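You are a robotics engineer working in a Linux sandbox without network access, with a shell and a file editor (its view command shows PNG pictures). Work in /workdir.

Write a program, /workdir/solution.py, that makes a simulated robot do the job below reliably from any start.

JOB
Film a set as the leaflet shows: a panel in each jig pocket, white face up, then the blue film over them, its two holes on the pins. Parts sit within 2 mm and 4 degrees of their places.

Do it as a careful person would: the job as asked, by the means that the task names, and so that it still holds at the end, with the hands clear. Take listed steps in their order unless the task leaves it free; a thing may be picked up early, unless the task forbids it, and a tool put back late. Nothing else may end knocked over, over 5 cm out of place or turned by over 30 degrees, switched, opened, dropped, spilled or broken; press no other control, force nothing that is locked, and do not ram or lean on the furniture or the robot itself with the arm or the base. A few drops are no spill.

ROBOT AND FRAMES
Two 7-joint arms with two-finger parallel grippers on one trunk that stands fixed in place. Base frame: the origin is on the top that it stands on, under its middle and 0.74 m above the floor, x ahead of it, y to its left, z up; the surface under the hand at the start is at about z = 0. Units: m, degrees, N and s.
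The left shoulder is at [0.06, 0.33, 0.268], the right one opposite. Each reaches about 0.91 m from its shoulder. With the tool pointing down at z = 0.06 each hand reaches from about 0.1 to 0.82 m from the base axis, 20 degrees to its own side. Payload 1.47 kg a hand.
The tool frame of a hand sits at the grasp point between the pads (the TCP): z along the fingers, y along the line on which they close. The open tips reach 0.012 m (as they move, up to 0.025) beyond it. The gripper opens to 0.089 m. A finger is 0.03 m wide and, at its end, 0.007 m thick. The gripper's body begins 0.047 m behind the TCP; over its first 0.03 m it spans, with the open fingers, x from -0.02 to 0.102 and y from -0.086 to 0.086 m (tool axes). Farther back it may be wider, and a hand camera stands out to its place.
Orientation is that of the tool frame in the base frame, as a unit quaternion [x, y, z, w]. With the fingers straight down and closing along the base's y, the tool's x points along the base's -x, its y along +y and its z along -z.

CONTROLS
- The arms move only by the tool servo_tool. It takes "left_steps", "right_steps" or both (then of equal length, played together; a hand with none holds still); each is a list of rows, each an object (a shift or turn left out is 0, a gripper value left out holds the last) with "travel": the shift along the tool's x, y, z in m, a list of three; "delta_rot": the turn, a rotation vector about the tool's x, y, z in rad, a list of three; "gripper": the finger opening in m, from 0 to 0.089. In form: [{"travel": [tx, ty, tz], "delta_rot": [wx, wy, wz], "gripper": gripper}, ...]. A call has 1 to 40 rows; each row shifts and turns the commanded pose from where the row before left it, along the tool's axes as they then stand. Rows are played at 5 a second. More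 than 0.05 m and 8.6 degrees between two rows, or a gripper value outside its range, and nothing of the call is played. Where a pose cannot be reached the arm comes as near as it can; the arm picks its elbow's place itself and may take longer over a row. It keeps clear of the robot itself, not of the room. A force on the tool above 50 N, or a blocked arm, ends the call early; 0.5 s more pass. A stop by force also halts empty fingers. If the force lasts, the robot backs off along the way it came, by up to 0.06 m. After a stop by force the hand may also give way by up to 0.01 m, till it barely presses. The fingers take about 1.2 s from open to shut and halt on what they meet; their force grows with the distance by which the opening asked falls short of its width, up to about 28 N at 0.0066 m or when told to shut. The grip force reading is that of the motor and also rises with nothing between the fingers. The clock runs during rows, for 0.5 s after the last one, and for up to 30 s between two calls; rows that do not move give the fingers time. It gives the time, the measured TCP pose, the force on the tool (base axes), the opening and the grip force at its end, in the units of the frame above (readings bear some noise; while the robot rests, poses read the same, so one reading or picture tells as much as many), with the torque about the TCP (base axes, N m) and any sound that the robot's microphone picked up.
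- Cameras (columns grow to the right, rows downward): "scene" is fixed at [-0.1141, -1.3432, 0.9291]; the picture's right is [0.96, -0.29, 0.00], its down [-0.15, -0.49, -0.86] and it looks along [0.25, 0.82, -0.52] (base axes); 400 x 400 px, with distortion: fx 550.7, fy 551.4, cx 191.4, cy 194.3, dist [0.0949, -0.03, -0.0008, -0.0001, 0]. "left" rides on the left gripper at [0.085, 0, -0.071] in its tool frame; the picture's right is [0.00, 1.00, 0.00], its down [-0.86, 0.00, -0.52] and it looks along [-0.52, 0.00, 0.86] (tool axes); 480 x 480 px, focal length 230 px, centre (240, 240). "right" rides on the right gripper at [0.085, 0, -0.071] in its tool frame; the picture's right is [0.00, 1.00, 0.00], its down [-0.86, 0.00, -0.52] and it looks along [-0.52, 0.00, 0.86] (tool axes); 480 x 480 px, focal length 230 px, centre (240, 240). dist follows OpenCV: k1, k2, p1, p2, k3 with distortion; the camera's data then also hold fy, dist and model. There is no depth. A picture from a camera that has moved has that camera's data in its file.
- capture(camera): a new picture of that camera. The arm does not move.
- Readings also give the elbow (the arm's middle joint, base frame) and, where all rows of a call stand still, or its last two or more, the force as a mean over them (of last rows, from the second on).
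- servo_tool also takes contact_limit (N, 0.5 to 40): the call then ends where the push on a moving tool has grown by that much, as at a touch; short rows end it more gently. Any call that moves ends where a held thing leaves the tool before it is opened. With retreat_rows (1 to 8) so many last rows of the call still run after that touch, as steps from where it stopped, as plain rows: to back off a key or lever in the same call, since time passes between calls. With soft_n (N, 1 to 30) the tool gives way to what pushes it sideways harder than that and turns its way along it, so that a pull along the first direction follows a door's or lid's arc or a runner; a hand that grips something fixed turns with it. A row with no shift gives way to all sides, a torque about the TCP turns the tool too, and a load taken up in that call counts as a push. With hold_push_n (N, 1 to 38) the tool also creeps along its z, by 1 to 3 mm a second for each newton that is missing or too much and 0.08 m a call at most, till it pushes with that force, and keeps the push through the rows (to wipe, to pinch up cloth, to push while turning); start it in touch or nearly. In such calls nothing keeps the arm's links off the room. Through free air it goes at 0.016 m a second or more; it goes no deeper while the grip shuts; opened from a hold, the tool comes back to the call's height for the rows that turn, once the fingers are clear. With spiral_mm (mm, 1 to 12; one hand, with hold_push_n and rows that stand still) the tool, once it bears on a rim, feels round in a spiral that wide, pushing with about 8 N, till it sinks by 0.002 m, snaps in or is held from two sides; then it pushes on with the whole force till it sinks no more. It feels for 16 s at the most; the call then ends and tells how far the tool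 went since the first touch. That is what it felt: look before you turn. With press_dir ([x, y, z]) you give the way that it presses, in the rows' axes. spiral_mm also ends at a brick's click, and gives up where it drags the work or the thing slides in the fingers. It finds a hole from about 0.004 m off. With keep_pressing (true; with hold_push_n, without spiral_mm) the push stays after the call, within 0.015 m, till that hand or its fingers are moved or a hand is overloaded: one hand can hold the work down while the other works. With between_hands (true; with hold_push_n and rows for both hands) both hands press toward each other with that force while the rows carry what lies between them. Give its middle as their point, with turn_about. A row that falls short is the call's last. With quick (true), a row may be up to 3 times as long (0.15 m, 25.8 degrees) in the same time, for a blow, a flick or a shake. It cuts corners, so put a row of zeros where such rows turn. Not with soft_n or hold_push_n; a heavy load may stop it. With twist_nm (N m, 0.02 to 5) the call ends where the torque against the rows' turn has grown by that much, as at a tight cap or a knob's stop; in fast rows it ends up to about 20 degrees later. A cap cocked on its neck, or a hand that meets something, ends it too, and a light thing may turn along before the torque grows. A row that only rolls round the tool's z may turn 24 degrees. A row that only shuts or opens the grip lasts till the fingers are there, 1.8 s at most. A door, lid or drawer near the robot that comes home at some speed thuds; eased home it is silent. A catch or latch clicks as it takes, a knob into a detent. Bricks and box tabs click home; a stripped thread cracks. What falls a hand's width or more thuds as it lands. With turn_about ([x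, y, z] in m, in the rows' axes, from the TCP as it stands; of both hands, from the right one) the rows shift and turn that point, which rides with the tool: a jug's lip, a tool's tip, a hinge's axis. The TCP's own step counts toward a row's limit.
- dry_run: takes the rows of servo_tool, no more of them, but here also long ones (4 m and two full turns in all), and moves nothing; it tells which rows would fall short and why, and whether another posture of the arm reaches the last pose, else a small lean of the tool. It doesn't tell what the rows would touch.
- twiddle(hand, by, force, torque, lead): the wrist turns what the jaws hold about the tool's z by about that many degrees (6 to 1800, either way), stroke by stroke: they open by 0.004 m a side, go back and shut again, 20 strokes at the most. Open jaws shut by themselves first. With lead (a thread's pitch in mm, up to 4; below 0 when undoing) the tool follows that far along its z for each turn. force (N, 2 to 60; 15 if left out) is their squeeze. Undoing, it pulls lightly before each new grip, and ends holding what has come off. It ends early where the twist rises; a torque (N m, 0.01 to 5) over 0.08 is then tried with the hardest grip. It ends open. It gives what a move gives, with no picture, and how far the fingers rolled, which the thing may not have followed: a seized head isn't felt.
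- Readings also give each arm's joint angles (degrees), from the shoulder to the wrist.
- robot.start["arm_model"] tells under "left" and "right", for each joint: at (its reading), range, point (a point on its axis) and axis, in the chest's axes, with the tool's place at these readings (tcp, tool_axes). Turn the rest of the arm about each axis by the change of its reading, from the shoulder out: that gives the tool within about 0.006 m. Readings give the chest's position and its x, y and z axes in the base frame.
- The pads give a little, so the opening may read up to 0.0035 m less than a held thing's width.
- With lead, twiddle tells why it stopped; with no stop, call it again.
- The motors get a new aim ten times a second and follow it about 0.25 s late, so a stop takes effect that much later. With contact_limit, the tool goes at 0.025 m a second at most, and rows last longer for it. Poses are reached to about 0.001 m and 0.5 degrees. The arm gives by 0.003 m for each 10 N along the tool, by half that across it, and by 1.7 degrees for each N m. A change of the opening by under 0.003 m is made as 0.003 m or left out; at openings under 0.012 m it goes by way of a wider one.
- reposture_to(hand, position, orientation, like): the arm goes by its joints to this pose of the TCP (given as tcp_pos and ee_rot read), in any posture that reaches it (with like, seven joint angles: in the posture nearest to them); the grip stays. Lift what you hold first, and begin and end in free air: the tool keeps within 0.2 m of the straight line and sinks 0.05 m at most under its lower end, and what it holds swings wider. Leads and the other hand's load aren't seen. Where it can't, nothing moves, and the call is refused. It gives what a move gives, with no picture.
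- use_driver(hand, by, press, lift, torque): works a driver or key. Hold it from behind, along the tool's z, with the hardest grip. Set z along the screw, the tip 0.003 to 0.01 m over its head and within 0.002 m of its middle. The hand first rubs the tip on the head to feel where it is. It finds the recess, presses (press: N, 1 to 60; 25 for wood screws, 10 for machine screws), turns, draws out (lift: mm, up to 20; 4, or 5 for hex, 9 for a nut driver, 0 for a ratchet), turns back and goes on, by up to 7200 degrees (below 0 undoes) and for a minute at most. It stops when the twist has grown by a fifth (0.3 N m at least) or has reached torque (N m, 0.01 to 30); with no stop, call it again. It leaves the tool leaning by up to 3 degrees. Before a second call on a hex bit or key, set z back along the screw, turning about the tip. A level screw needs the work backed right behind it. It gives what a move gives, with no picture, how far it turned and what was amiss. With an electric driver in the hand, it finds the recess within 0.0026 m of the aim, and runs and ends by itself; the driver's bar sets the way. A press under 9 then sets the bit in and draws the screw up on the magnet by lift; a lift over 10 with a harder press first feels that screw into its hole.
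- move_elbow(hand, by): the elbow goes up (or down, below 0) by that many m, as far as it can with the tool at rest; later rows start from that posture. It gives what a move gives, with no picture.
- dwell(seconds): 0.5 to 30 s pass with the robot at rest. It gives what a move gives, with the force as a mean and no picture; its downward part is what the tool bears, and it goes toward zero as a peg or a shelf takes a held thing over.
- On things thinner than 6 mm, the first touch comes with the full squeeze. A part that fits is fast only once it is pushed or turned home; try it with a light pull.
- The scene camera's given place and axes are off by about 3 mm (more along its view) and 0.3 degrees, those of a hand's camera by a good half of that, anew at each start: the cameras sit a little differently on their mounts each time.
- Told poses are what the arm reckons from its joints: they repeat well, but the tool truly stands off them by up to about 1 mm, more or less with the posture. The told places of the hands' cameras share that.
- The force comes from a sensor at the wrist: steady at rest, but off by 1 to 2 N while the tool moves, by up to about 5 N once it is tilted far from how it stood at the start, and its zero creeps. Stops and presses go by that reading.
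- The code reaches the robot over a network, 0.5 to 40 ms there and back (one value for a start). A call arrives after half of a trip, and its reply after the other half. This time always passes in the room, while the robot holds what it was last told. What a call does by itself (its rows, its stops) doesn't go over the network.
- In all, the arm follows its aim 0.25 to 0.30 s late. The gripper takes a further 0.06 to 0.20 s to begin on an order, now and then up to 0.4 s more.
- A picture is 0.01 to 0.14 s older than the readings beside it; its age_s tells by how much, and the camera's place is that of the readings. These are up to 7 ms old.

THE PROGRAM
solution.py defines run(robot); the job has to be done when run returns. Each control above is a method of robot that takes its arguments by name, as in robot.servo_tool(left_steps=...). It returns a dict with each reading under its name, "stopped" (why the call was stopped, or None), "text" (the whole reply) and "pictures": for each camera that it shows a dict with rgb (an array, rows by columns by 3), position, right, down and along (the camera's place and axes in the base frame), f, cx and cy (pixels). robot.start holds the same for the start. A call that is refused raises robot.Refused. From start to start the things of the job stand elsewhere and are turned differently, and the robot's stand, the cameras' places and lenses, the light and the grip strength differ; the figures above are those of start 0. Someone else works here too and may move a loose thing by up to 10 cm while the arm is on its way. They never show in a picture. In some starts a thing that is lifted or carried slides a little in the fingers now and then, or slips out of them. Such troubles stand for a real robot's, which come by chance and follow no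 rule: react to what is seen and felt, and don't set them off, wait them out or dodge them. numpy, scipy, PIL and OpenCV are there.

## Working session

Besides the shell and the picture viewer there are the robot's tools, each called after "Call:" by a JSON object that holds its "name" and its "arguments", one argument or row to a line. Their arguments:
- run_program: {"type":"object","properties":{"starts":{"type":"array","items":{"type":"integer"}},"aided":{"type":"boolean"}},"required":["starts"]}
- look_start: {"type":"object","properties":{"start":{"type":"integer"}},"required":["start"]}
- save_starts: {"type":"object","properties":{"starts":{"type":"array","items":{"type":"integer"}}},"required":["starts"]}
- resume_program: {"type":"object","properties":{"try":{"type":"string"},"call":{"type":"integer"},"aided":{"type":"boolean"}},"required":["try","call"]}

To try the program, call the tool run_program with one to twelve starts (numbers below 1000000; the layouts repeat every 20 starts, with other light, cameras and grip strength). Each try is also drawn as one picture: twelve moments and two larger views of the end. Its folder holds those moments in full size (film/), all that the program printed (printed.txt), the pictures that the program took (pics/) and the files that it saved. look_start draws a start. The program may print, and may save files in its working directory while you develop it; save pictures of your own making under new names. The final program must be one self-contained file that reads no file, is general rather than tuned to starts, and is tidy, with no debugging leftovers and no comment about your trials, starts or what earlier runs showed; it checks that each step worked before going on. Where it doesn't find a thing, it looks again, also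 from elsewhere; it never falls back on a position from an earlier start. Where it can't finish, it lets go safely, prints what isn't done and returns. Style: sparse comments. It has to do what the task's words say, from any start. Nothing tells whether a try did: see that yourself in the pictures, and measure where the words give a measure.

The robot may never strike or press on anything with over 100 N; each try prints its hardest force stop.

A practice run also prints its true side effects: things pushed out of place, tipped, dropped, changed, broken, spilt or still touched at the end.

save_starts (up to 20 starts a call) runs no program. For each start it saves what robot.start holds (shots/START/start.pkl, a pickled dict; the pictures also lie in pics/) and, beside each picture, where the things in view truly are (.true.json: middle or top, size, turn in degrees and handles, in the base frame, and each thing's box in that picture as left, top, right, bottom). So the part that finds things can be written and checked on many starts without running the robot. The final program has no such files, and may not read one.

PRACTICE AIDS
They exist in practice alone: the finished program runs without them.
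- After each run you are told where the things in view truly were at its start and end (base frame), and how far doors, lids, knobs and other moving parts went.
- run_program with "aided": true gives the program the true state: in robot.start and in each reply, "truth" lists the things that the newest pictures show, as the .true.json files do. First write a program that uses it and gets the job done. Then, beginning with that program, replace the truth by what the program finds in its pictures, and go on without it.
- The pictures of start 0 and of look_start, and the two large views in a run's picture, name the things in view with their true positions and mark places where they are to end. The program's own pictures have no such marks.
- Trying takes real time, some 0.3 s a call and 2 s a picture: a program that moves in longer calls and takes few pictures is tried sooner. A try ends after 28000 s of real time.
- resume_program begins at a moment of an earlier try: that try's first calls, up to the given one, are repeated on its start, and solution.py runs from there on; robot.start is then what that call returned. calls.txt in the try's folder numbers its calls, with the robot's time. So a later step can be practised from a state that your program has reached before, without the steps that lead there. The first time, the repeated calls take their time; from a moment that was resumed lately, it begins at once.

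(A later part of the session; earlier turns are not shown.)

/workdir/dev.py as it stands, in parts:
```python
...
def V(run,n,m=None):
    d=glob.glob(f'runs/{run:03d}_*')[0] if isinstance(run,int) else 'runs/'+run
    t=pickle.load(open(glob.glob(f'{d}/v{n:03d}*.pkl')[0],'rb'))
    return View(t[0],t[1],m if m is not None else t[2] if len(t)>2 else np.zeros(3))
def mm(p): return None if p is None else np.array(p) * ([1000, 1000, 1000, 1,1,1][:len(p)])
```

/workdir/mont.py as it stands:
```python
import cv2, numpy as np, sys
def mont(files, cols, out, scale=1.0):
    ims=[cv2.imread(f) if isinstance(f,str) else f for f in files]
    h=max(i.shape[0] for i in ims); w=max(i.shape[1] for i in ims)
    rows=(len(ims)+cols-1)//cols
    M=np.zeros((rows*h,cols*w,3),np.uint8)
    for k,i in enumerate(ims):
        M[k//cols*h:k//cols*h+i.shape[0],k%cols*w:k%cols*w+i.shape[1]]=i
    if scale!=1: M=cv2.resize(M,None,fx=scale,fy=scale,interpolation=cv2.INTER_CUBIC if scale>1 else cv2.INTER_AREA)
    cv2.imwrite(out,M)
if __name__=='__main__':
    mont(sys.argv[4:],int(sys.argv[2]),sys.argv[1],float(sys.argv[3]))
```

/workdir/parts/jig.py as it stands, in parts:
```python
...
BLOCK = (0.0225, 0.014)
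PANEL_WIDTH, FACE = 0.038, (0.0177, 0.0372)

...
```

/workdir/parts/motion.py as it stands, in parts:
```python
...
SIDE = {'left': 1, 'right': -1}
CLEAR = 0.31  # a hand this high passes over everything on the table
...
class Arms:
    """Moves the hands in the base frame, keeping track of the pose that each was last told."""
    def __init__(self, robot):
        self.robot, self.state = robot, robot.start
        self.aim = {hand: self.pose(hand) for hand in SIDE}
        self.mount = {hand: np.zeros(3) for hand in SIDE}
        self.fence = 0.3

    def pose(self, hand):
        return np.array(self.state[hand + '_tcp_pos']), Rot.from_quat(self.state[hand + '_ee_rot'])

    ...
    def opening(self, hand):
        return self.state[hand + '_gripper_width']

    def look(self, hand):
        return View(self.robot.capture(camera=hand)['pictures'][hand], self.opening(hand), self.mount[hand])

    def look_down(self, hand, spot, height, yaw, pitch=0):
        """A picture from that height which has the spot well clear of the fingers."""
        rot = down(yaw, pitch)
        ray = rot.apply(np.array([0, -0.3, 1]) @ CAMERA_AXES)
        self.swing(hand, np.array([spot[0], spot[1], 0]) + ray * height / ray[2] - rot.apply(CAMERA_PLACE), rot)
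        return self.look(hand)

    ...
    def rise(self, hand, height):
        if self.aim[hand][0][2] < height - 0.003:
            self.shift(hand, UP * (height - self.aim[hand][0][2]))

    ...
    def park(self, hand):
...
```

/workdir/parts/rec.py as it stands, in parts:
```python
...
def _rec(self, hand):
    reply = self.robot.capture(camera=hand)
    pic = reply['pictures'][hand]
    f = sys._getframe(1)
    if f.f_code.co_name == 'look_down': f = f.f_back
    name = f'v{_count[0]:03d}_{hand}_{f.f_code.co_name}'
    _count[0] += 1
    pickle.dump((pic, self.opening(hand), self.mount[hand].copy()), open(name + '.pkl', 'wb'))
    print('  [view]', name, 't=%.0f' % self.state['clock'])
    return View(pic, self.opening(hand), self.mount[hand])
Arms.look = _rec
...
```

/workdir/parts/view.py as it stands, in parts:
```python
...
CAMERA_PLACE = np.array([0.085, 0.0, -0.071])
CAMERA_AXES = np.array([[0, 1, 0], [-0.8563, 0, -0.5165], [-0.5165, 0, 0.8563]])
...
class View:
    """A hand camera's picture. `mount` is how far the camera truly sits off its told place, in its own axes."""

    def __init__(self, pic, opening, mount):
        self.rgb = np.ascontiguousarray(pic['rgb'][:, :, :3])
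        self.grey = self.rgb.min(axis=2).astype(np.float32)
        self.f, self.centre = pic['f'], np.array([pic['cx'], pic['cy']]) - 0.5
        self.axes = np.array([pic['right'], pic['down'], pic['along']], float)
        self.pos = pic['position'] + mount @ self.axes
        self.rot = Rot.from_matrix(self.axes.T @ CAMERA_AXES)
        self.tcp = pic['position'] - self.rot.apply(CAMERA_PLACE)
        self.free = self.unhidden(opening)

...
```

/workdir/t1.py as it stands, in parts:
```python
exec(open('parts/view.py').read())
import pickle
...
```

View /workdir/v/a.png

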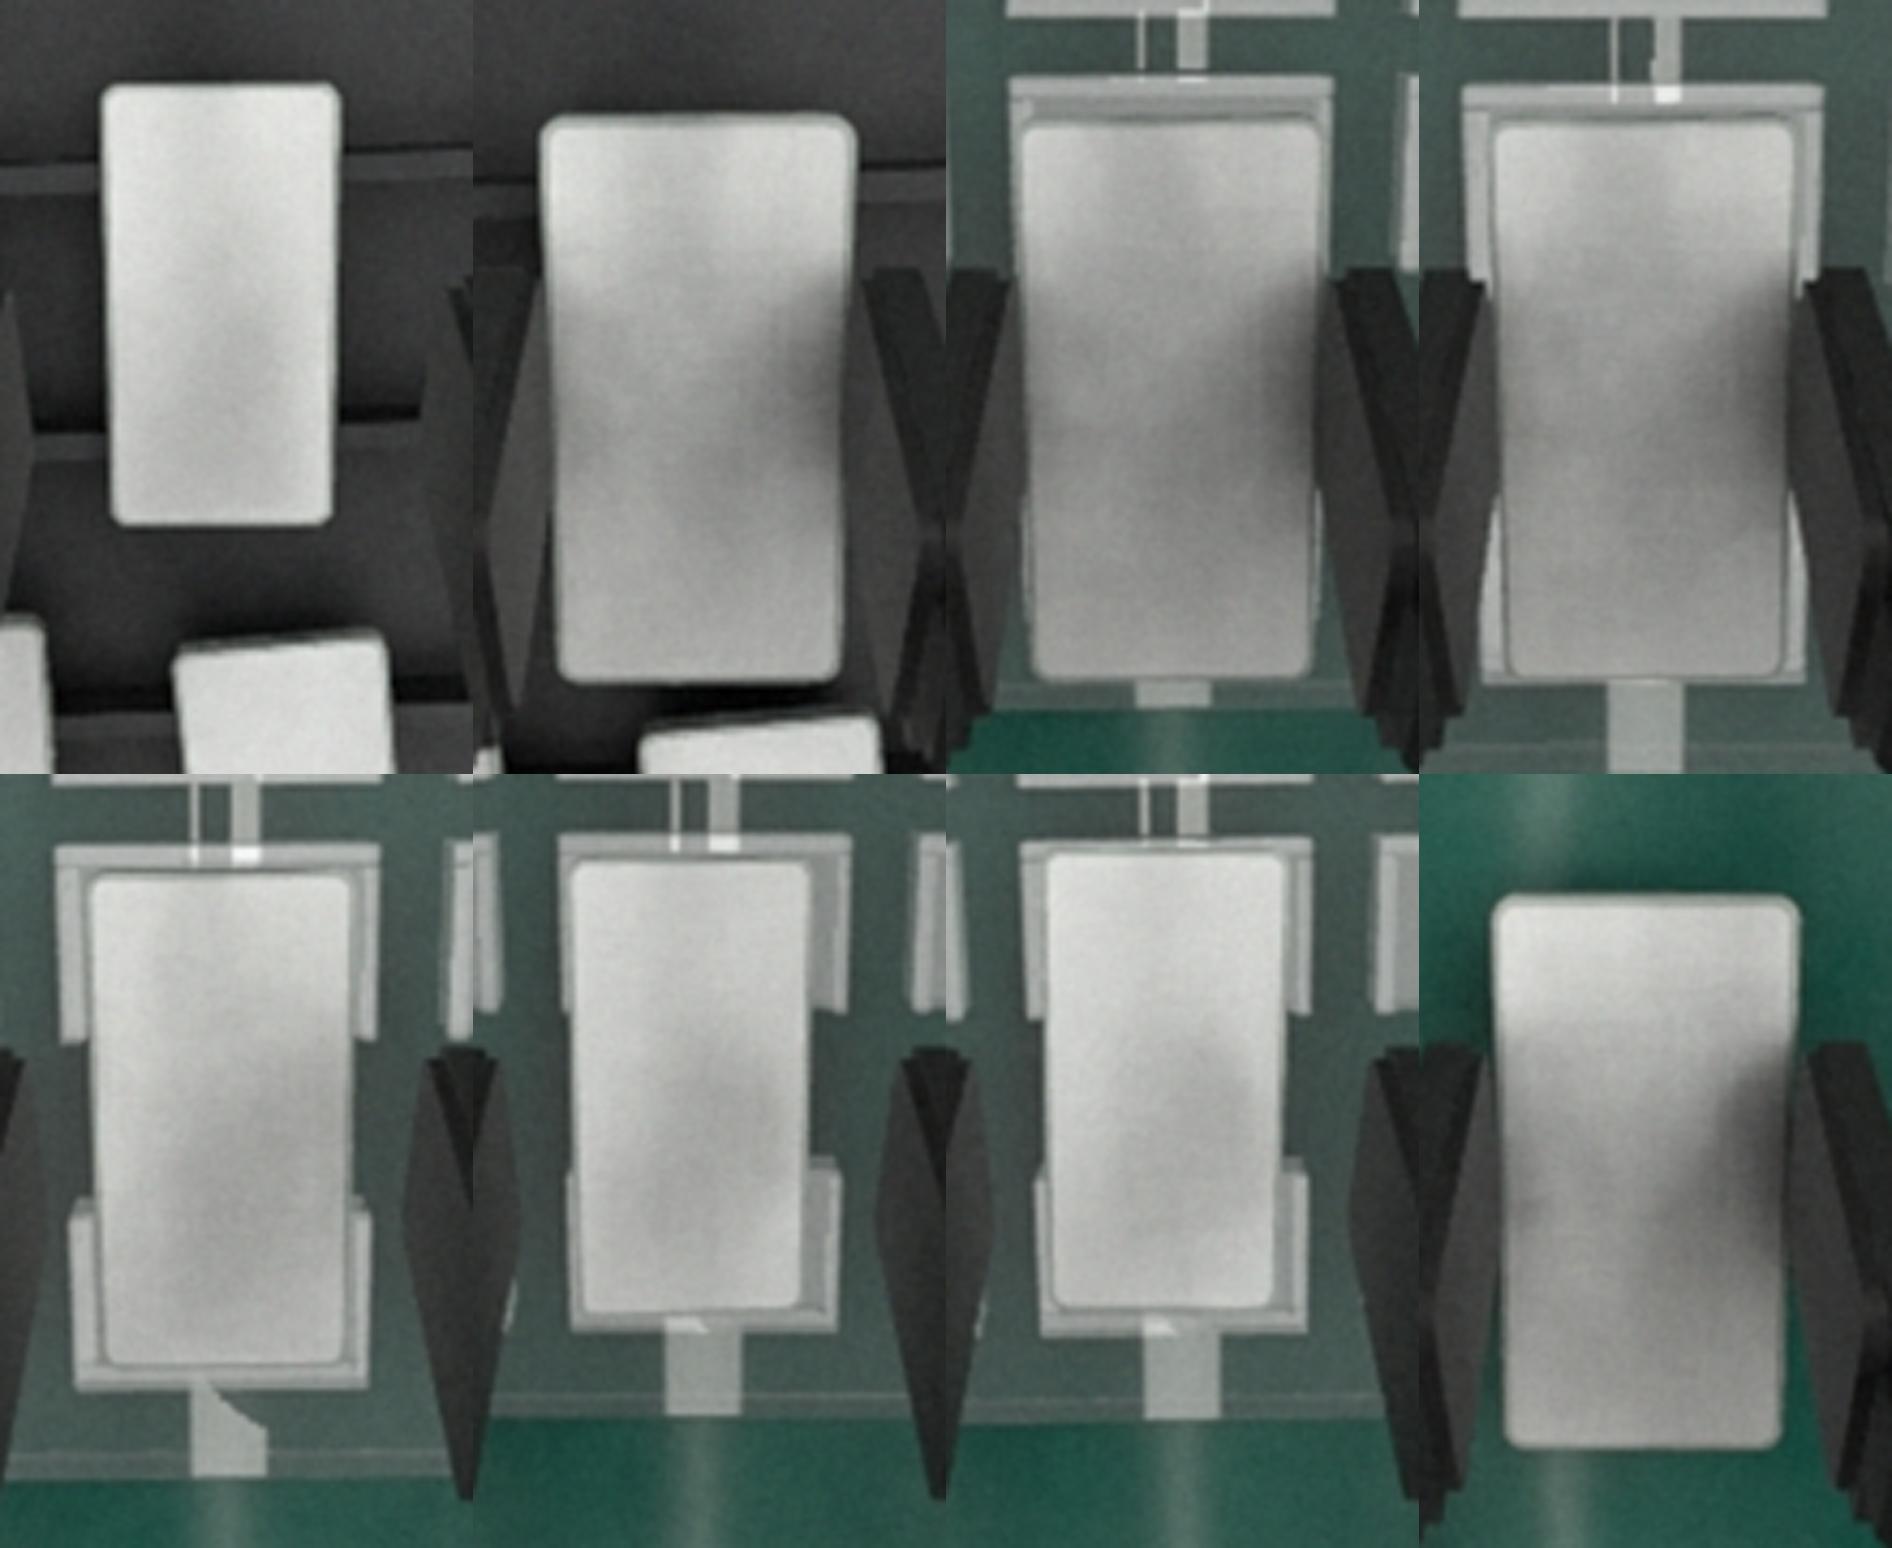

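```bash
cd /workdir && cat parts/{view,jig}.py > lib.py; python3 - <<'E'
from dev import *
np.set_printoptions(precision=5)
P=[];A=[]
for s in range(20):
    st=pickle.load(open(f'shots/{s}/start.pkl','rb'))
    for h in ('left','right'):
        pic=st['pictures'][h]; R=Rot.from_quat(st[h+'_ee_rot'])
        P.append(R.inv().apply(np.array(pic['position'])-st[h+'_tcp_pos'])); A.append(R.inv().apply([pic['right'],pic['down'],pic['along']]))
print(np.mean(P,0),np.std(P,0)); print(np.mean(A,0),np.std(A,0))
print(st['pictures']['left']['position'],st['pictures']['left']['along'],st['left_ee_rot'])
ims=[V('010_start14',n).rgb[:,:,::-1] for n in range(0,6)]+[V('010_start6',n).rgb[:,:,::-1] for n in (0,1,2,3,6,63)]
mont(ims,4,'v/a.png')
E
```

```text
[ 0.08449  0.00031 -0.07056] [0.0007  0.00026 0.00032]
[[ 0.       1.       0.0002 ]
 [-0.85606  0.0001  -0.5169 ]
 [-0.5169  -0.00017  0.85606]] [[0.00081 0.      0.00106]
 [0.00054 0.00099 0.00089]
 [0.00089 0.00088 0.00054]]
[0.3755 0.323  0.3243] [ 0.5187  0.0017 -0.8549] [0.0, 1.0, 0.001, 0.0]
```

View /workdir/v/a.png

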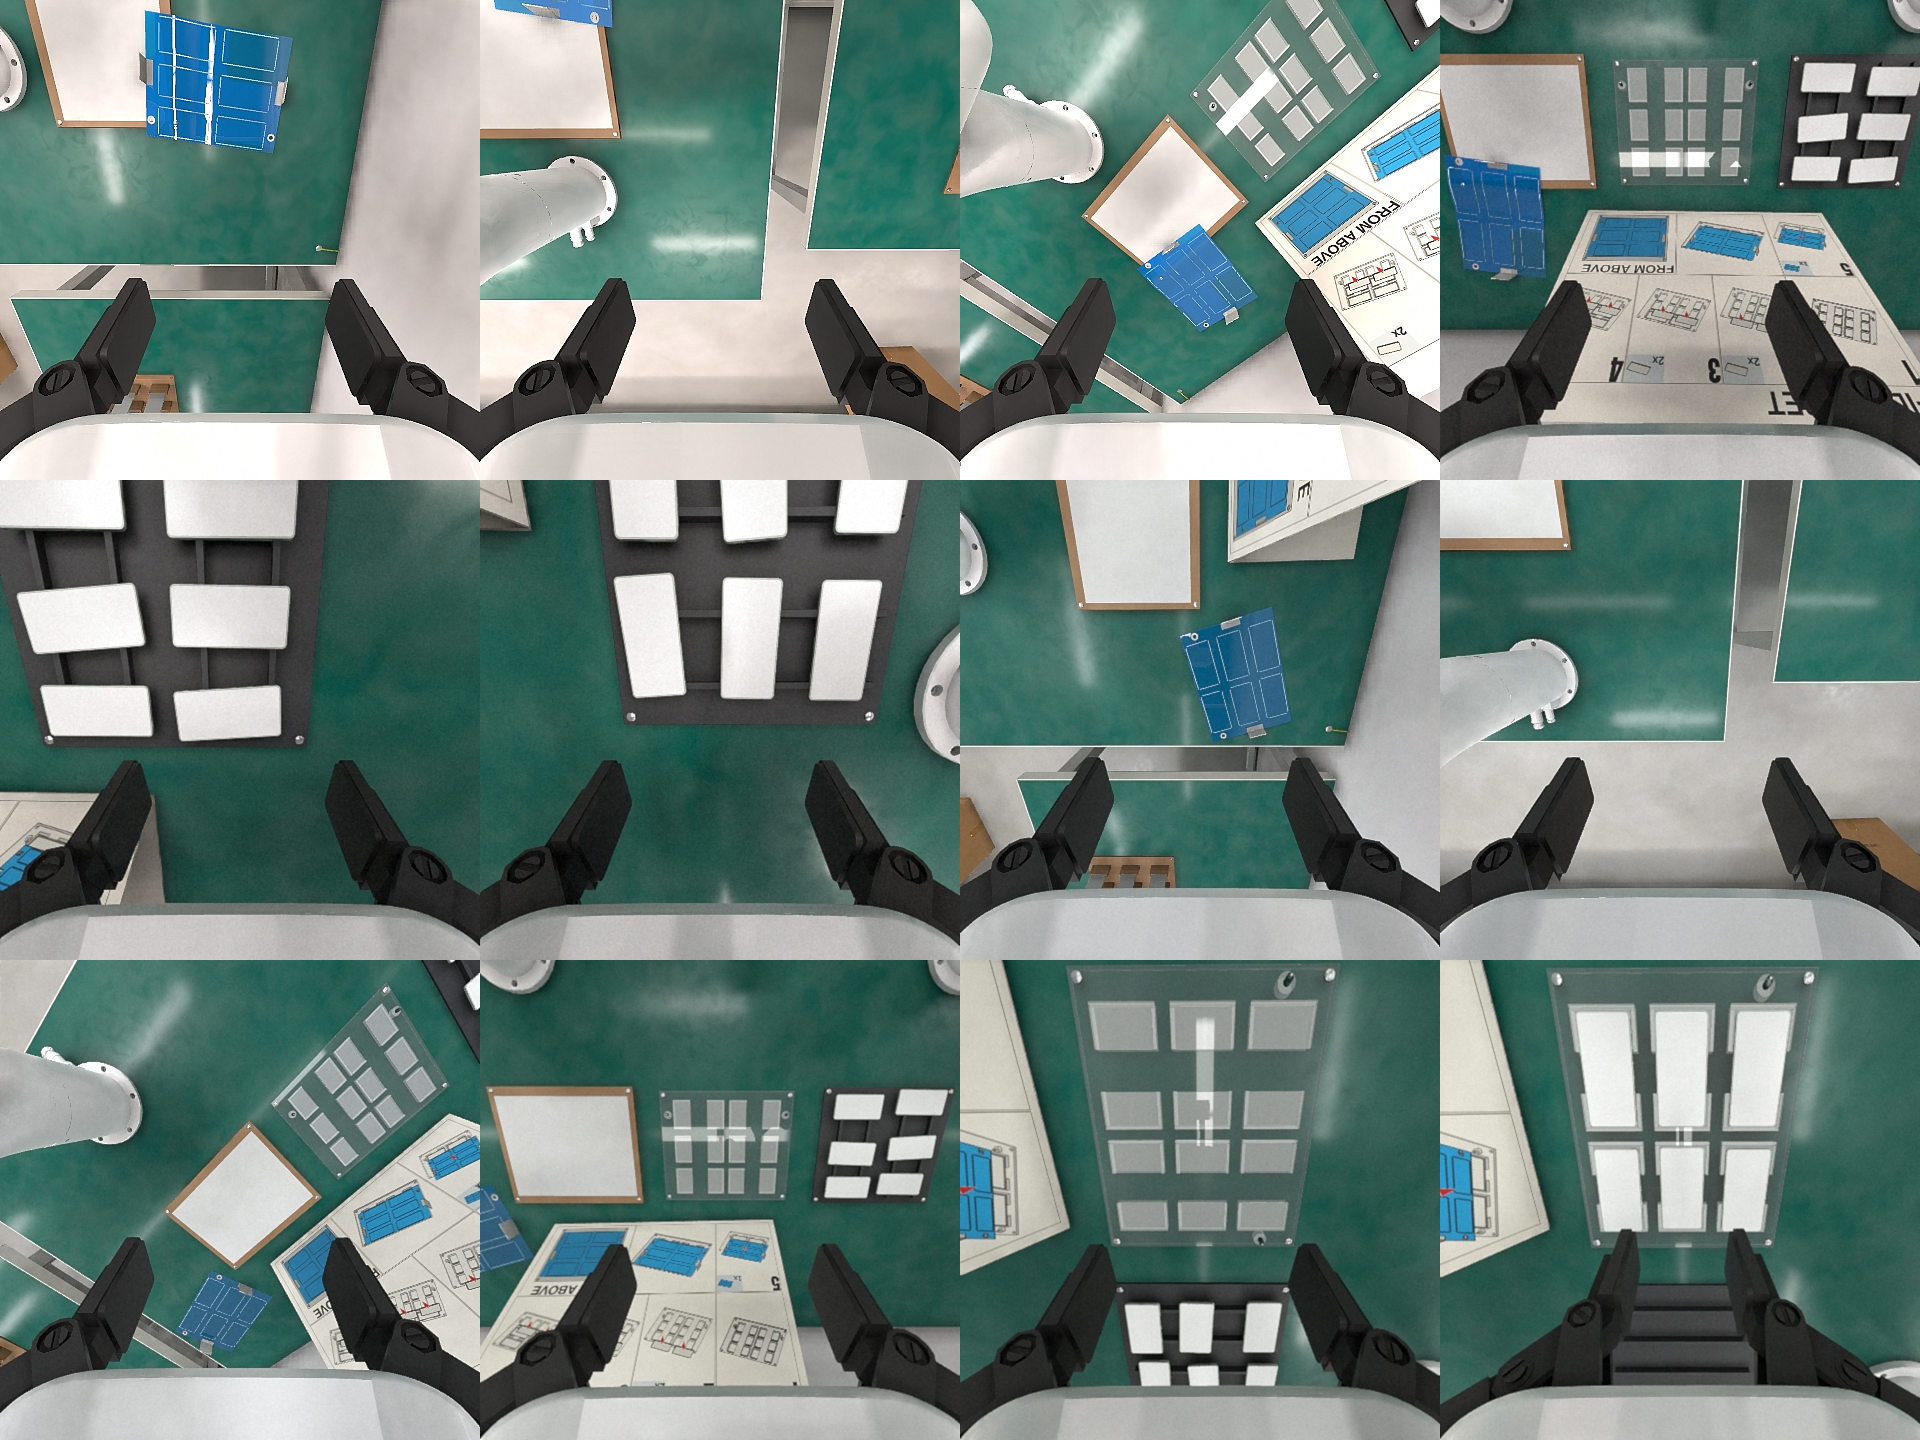

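```bash
cd /workdir && python3 - <<'E'
s=open('parts/view.py').read()
s=s.replace("def __init__(self, pic, opening, mount):","def __init__(self, pic, tool, opening, mount):")
s=s.replace('''        self.rot = Rot.from_matrix(self.axes.T @ CAMERA_AXES)
        self.tcp = pic['position'] - self.rot.apply(CAMERA_PLACE)
''','''        self.tcp, self.rot = tool
''')
open('parts/view.py','w').write(s)
s=open('parts/motion.py').read()
s=s.replace("['pictures'][hand], self.opening(hand), self.mount[hand])","['pictures'][hand], self.pose(hand), self.opening(hand), self.mount[hand])")
open('parts/motion.py','w').write(s)
s=open('parts/rec.py').read()
s=s.replace("self.mount[hand].copy()), open","self.mount[hand].copy(), self.pose(hand)), open").replace("View(pic, self.opening","View(pic, self.pose(hand), self.opening")
open('parts/rec.py','w').write(s)
s=open('dev.py').read()
s=s.replace("    return View(t[0],t[1],","""    R=Rot.from_matrix(np.array([t[0]['right'],t[0]['down'],t[0]['along']]).T@CAMERA_AXES)
    return View(t[0],t[3] if len(t)>3 else (t[0]['position']-R.apply(CAMERA_PLACE),R),t[1],""")
open('dev.py','w').write(s)
s=open('parts/jig.py').read()
s=s.replace("(0.0177, 0.0372)","(0.0179, 0.0374)")
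open('parts/jig.py','w').write(s)
E
cat > job_e4.py <<'E'

def run(robot):
    arms = Arms(robot)
    for hand in SIDE:
        arms.rise(hand, CLEAR + 0.02)
    for hand in SIDE:
        arms.park(hand)
    for spot, yaw in (((0.42, -0.42), -90), ((0.1, -0.56), -180), ((0.25, -0.2), -45)):
        arms.look_down('right', spot, 0.42, yaw, 15)
    arms.park('right')
    arms.look_down('left', (0.32, -0.03), 0.42, 0, 15)
E
cat parts/{view,jig}.py > lib.py; cat parts/{view,jig,motion,rec}.py job_e4.py > solution.py; python3 -c "import solution"
```

```text
(no output)
```

Call:
{"name": "run_program", "arguments": {
  "starts": [20,21,22,23,24,25,26,27,28,29]
}}

```text
start 20: the program ran to its end; ended at 26 s after 15 calls; force stops 0; side effects: none; picture: runs/011_start20/film.png
truly, at the start (base frame, m): framed light panel middle [0.409, 0.145, 0.014], turned -87.0 degrees; framed light panel middle [0.417, 0.051, 0.014], turned -95.0 degrees; framed light panel middle [0.345, 0.151, 0.014], turned -95.0 degrees; framed light panel middle [0.358, 0.05, 0.014], turned -92.0 degrees; framed light panel middle [0.276, 0.148, 0.014], turned -92.0 degrees; framed light panel middle [0.287, 0.05, 0.014], turned -88.0 degrees; blue tabbed film middle [0.259, -0.183, 0.022], turned -69.0 degrees; filming leaflet middle [0.603, -0.077, 0.133], turned -88.0 degrees
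truly, at the end (base frame, m): framed light panel middle [0.409, 0.145, 0.014], turned -87.0 degrees; framed light panel middle [0.417, 0.051, 0.014], turned -95.0 degrees; framed light panel middle [0.345, 0.151, 0.014], turned -95.0 degrees; framed light panel middle [0.358, 0.05, 0.014], turned -92.0 degrees; framed light panel middle [0.276, 0.148, 0.014], turned -92.0 degrees; framed light panel middle [0.287, 0.05, 0.014], turned -88.0 degrees; blue tabbed film middle [0.259, -0.183, 0.022], turned -69.0 degrees; filming leaflet middle [0.603, -0.077, 0.133], turned -88.0 degrees
  [view] v000_right_run t=11
  [view] v001_right_run t=14
  [view] v002_right_run t=19
  [view] v003_left_run t=26

start 21: the program ran to its end; ended at 27 s after 15 calls; force stops 0; side effects: none; picture: runs/011_start21/film.png
truly, at the start (base frame, m): framed light panel middle [0.424, 0.295, 0.014], turned -95.0 degrees; framed light panel middle [0.417, 0.199, 0.014], turned -90.0 degrees; framed light panel middle [0.349, 0.303, 0.014], turned -92.0 degrees; framed light panel middle [0.351, 0.198, 0.014], turned -93.0 degrees; framed light panel middle [0.284, 0.298, 0.014], turned -86.0 degrees; framed light panel middle [0.282, 0.197, 0.014], turned -90.0 degrees; blue tabbed film middle [0.216, -0.538, 0.013], turned 99.0 degrees; filming leaflet middle [0.592, -0.114, 0.133], turned -97.0 degrees
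truly, at the end (base frame, m): framed light panel middle [0.424, 0.295, 0.014], turned -95.0 degrees; framed light panel middle [0.417, 0.199, 0.014], turned -90.0 degrees; framed light panel middle [0.349, 0.303, 0.014], turned -92.0 degrees; framed light panel middle [0.351, 0.198, 0.014], turned -93.0 degrees; framed light panel middle [0.284, 0.298, 0.014], turned -86.0 degrees; framed light panel middle [0.282, 0.197, 0.014], turned -90.0 degrees; blue tabbed film middle [0.216, -0.538, 0.013], turned 99.0 degrees; filming leaflet middle [0.592, -0.114, 0.133], turned -97.0 degrees
  [view] v000_right_run t=12
  [view] v001_right_run t=16
  [view] v002_right_run t=20
  [view] v003_left_run t=27

start 22: the program ran to its end; ended at 27 s after 16 calls; force stops 0; side effects: none; picture: runs/011_start22/film.png
truly, at the start (base frame, m): framed light panel middle [0.419, 0.251, 0.014], turned -90.0 degrees; framed light panel middle [0.417, 0.155, 0.014], turned -80.0 degrees; framed light panel middle [0.349, 0.252, 0.014], turned -92.0 degrees; framed light panel middle [0.346, 0.157, 0.014], turned -94.0 degrees; framed light panel middle [0.283, 0.252, 0.014], turned -88.0 degrees; framed light panel middle [0.286, 0.153, 0.014], turned -92.0 degrees; blue tabbed film middle [0.618, -0.46, 0.013], turned -6.0 degrees; filming leaflet middle [0.625, -0.053, 0.133], turned -89.0 degrees
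truly, at the end (base frame, m): framed light panel middle [0.419, 0.251, 0.014], turned -90.0 degrees; framed light panel middle [0.417, 0.155, 0.014], turned -80.0 degrees; framed light panel middle [0.349, 0.252, 0.014], turned -92.0 degrees; framed light panel middle [0.346, 0.157, 0.014], turned -94.0 degrees; framed light panel middle [0.283, 0.252, 0.014], turned -88.0 degrees; framed light panel middle [0.286, 0.153, 0.014], turned -92.0 degrees; blue tabbed film middle [0.618, -0.46, 0.013], turned -6.0 degrees; filming leaflet middle [0.625, -0.053, 0.133], turned -89.0 degrees
  [view] v000_right_run t=12
  [view] v001_right_run t=15
  [view] v002_right_run t=20
  [view] v003_left_run t=26

start 23: the program ran to its end; ended at 29 s after 16 calls; force stops 0; side effects: none; picture: runs/011_start23/film.png
truly, at the start (base frame, m): framed light panel middle [0.419, 0.151, 0.014], turned -90.0 degrees; framed light panel middle [0.419, 0.049, 0.014], turned -90.0 degrees; framed light panel middle [0.344, 0.147, 0.014], turned -91.0 degrees; framed light panel middle [0.35, 0.046, 0.014], turned -91.0 degrees; framed light panel middle [0.283, 0.152, 0.014], turned -88.0 degrees; framed light panel middle [0.278, 0.057, 0.014], turned -95.0 degrees; blue tabbed film middle [0.153, -0.578, 0.013], turned 125.0 degrees; filming leaflet middle [0.61, -0.172, 0.133], turned -91.0 degrees
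truly, at the end (base frame, m): framed light panel middle [0.419, 0.151, 0.014], turned -90.0 degrees; framed light panel middle [0.419, 0.049, 0.014], turned -90.0 degrees; framed light panel middle [0.344, 0.147, 0.014], turned -91.0 degrees; framed light panel middle [0.35, 0.046, 0.014], turned -91.0 degrees; framed light panel middle [0.283, 0.152, 0.014], turned -88.0 degrees; framed light panel middle [0.278, 0.057, 0.014], turned -95.0 degrees; blue tabbed film middle [0.153, -0.578, 0.013], turned 125.0 degrees; filming leaflet middle [0.61, -0.172, 0.133], turned -91.0 degrees
  [view] v000_right_run t=13
  [view] v001_right_run t=17
  [view] v002_right_run t=22
  [view] v003_left_run t=29

start 24: the program ran to its end; ended at 33 s after 16 calls; force stops 0; side effects: none; picture: runs/011_start24/film.png
truly, at the start (base frame, m): framed light panel middle [0.425, 0.45, 0.014], turned -96.0 degrees; framed light panel middle [0.411, 0.349, 0.014], turned -98.0 degrees; framed light panel middle [0.346, 0.447, 0.014], turned -84.0 degrees; framed light panel middle [0.35, 0.346, 0.014], turned -91.0 degrees; framed light panel middle [0.283, 0.452, 0.014], turned -88.0 degrees; framed light panel middle [0.271, 0.354, 0.014], turned -90.0 degrees; blue tabbed film middle [0.194, -0.142, 0.015], turned -103.0 degrees; filming leaflet middle [0.576, 0.062, 0.133], turned -90.0 degrees
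truly, at the end (base frame, m): framed light panel middle [0.425, 0.45, 0.014], turned -96.0 degrees; framed light panel middle [0.411, 0.349, 0.014], turned -98.0 degrees; framed light panel middle [0.346, 0.447, 0.014], turned -84.0 degrees; framed light panel middle [0.35, 0.346, 0.014], turned -91.0 degrees; framed light panel middle [0.283, 0.452, 0.014], turned -88.0 degrees; framed light panel middle [0.271, 0.354, 0.014], turned -90.0 degrees; blue tabbed film middle [0.194, -0.142, 0.015], turned -103.0 degrees; filming leaflet middle [0.576, 0.062, 0.133], turned -90.0 degrees
  [view] v000_right_run t=18
  [view] v001_right_run t=22
  [view] v002_right_run t=26
  [view] v003_left_run t=33

start 25: the program ran to its end; ended at 29 s after 15 calls; force stops 0; side effects: none; picture: runs/011_start25/film.png
truly, at the start (base frame, m): framed light panel middle [0.408, 0.147, 0.014], turned -89.0 degrees; framed light panel middle [0.409, 0.052, 0.014], turned -92.0 degrees; framed light panel middle [0.349, 0.153, 0.014], turned -92.0 degrees; framed light panel middle [0.35, 0.046, 0.014], turned -91.0 degrees; framed light panel middle [0.283, 0.152, 0.014], turned -88.0 degrees; framed light panel middle [0.284, 0.055, 0.014], turned -86.0 degrees; blue tabbed film middle [0.171, -0.493, 0.017], turned -10.0 degrees; filming leaflet middle [0.582, -0.263, 0.133], turned -92.0 degrees
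truly, at the end (base frame, m): framed light panel middle [0.408, 0.147, 0.014], turned -89.0 degrees; framed light panel middle [0.409, 0.052, 0.014], turned -92.0 degrees; framed light panel middle [0.349, 0.153, 0.014], turned -92.0 degrees; framed light panel middle [0.35, 0.046, 0.014], turned -91.0 degrees; framed light panel middle [0.283, 0.152, 0.014], turned -88.0 degrees; framed light panel middle [0.284, 0.055, 0.014], turned -86.0 degrees; blue tabbed film middle [0.171, -0.493, 0.017], turned -10.0 degrees; filming leaflet middle [0.582, -0.263, 0.133], turned -92.0 degrees
  [view] v000_right_run t=12
  [view] v001_right_run t=17
  [view] v002_right_run t=21
  [view] v003_left_run t=29

start 26: the program ran to its end; ended at 28 s after 15 calls; force stops 0; side effects: none; picture: runs/011_start26/film.png
truly, at the start (base frame, m): framed light panel middle [0.411, 0.292, 0.014], turned -91.0 degrees; framed light panel middle [0.417, 0.199, 0.014], turned -90.0 degrees; framed light panel middle [0.347, 0.299, 0.014], turned -87.0 degrees; framed light panel middle [0.357, 0.198, 0.014], turned -92.0 degrees; framed light panel middle [0.274, 0.298, 0.014], turned -91.0 degrees; framed light panel middle [0.282, 0.197, 0.014], turned -90.0 degrees; blue tabbed film middle [0.522, -0.535, 0.013], turned -73.0 degrees; filming leaflet middle [0.584, -0.137, 0.133], turned -89.0 degrees
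truly, at the end (base frame, m): framed light panel middle [0.411, 0.292, 0.014], turned -91.0 degrees; framed light panel middle [0.417, 0.199, 0.014], turned -90.0 degrees; framed light panel middle [0.347, 0.299, 0.014], turned -87.0 degrees; framed light panel middle [0.357, 0.198, 0.014], turned -92.0 degrees; framed light panel middle [0.274, 0.298, 0.014], turned -91.0 degrees; framed light panel middle [0.282, 0.197, 0.014], turned -90.0 degrees; blue tabbed film middle [0.522, -0.535, 0.013], turned -73.0 degrees; filming leaflet middle [0.584, -0.137, 0.133], turned -89.0 degrees
  [view] v000_right_run t=11
  [view] v001_right_run t=15
  [view] v002_right_run t=20
  [view] v003_left_run t=28

start 27: the program ran to its end; ended at 32 s after 15 calls; force stops 0; side effects: none; picture: runs/011_start27/film.png
truly, at the start (base frame, m): framed light panel middle [0.423, 0.449, 0.014], turned -89.0 degrees; framed light panel middle [0.414, 0.356, 0.014], turned -87.0 degrees; framed light panel middle [0.349, 0.452, 0.014], turned -92.0 degrees; framed light panel middle [0.35, 0.346, 0.014], turned -91.0 degrees; framed light panel middle [0.283, 0.452, 0.014], turned -88.0 degrees; framed light panel middle [0.279, 0.351, 0.014], turned -93.0 degrees; blue tabbed film middle [0.595, -0.35, 0.013], turned 155.0 degrees; filming leaflet middle [0.616, 0.171, 0.133], turned -92.0 degrees
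truly, at the end (base frame, m): framed light panel middle [0.423, 0.449, 0.014], turned -89.0 degrees; framed light panel middle [0.414, 0.356, 0.014], turned -87.0 degrees; framed light panel middle [0.349, 0.452, 0.014], turned -92.0 degrees; framed light panel middle [0.35, 0.346, 0.014], turned -91.0 degrees; framed light panel middle [0.283, 0.452, 0.014], turned -88.0 degrees; framed light panel middle [0.279, 0.351, 0.014], turned -93.0 degrees; blue tabbed film middle [0.595, -0.35, 0.013], turned 155.0 degrees; filming leaflet middle [0.616, 0.171, 0.133], turned -92.0 degrees
  [view] v000_right_run t=17
  [view] v001_right_run t=21
  [view] v002_right_run t=25
  [view] v003_left_run t=32

start 28: the program ran to its end; ended at 32 s after 16 calls; force stops 0; side effects: none; picture: runs/011_start28/film.png
truly, at the start (base frame, m): framed light panel middle [0.369, 0.101, 0.014], turned -90.0 degrees; framed light panel middle [0.367, -0.001, 0.014], turned -90.0 degrees; framed light panel middle [0.299, 0.102, 0.014], turned -92.0 degrees; framed light panel middle [0.3, -0.004, 0.014], turned -91.0 degrees; framed light panel middle [0.236, 0.096, 0.014], turned -89.0 degrees; framed light panel middle [0.232, -0.003, 0.014], turned -90.0 degrees; blue tabbed film middle [0.022, -0.554, 0.013], turned 149.0 degrees; filming leaflet middle [0.521, -0.139, 0.133], turned -90.0 degrees
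truly, at the end (base frame, m): framed light panel middle [0.369, 0.101, 0.014], turned -90.0 degrees; framed light panel middle [0.367, -0.001, 0.014], turned -90.0 degrees; framed light panel middle [0.299, 0.102, 0.014], turned -92.0 degrees; framed light panel middle [0.3, -0.004, 0.014], turned -91.0 degrees; framed light panel middle [0.236, 0.096, 0.014], turned -89.0 degrees; framed light panel middle [0.232, -0.003, 0.014], turned -90.0 degrees; blue tabbed film middle [0.022, -0.554, 0.013], turned 149.0 degrees; filming leaflet middle [0.521, -0.139, 0.133], turned -90.0 degrees
  [view] v000_right_run t=17
  [view] v001_right_run t=20
  [view] v002_right_run t=24
  [view] v003_left_run t=32

start 29: the program ran to its end; ended at 27 s after 15 calls; force stops 0; side effects: none; picture: runs/011_start29/film.png
truly, at the start (base frame, m): framed light panel middle [0.359, 0.245, 0.014], turned -92.0 degrees; framed light panel middle [0.367, 0.149, 0.014], turned -90.0 degrees; framed light panel middle [0.299, 0.252, 0.014], turned -92.0 degrees; framed light panel middle [0.296, 0.153, 0.014], turned -87.0 degrees; framed light panel middle [0.228, 0.252, 0.014], turned -92.0 degrees; framed light panel middle [0.232, 0.147, 0.014], turned -90.0 degrees; blue tabbed film middle [0.554, -0.449, 0.013], turned -154.0 degrees; filming leaflet middle [0.575, -0.023, 0.133], turned -92.0 degrees
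truly, at the end (base frame, m): framed light panel middle [0.359, 0.245, 0.014], turned -92.0 degrees; framed light panel middle [0.367, 0.149, 0.014], turned -90.0 degrees; framed light panel middle [0.299, 0.252, 0.014], turned -92.0 degrees; framed light panel middle [0.296, 0.153, 0.014], turned -87.0 degrees; framed light panel middle [0.228, 0.252, 0.014], turned -92.0 degrees; framed light panel middle [0.232, 0.147, 0.014], turned -90.0 degrees; blue tabbed film middle [0.554, -0.449, 0.013], turned -154.0 degrees; filming leaflet middle [0.575, -0.023, 0.133], turned -92.0 degrees
  [view] v000_right_run t=11
  [view] v001_right_run t=14
  [view] v002_right_run t=19
  [view] v003_left_run t=27
```

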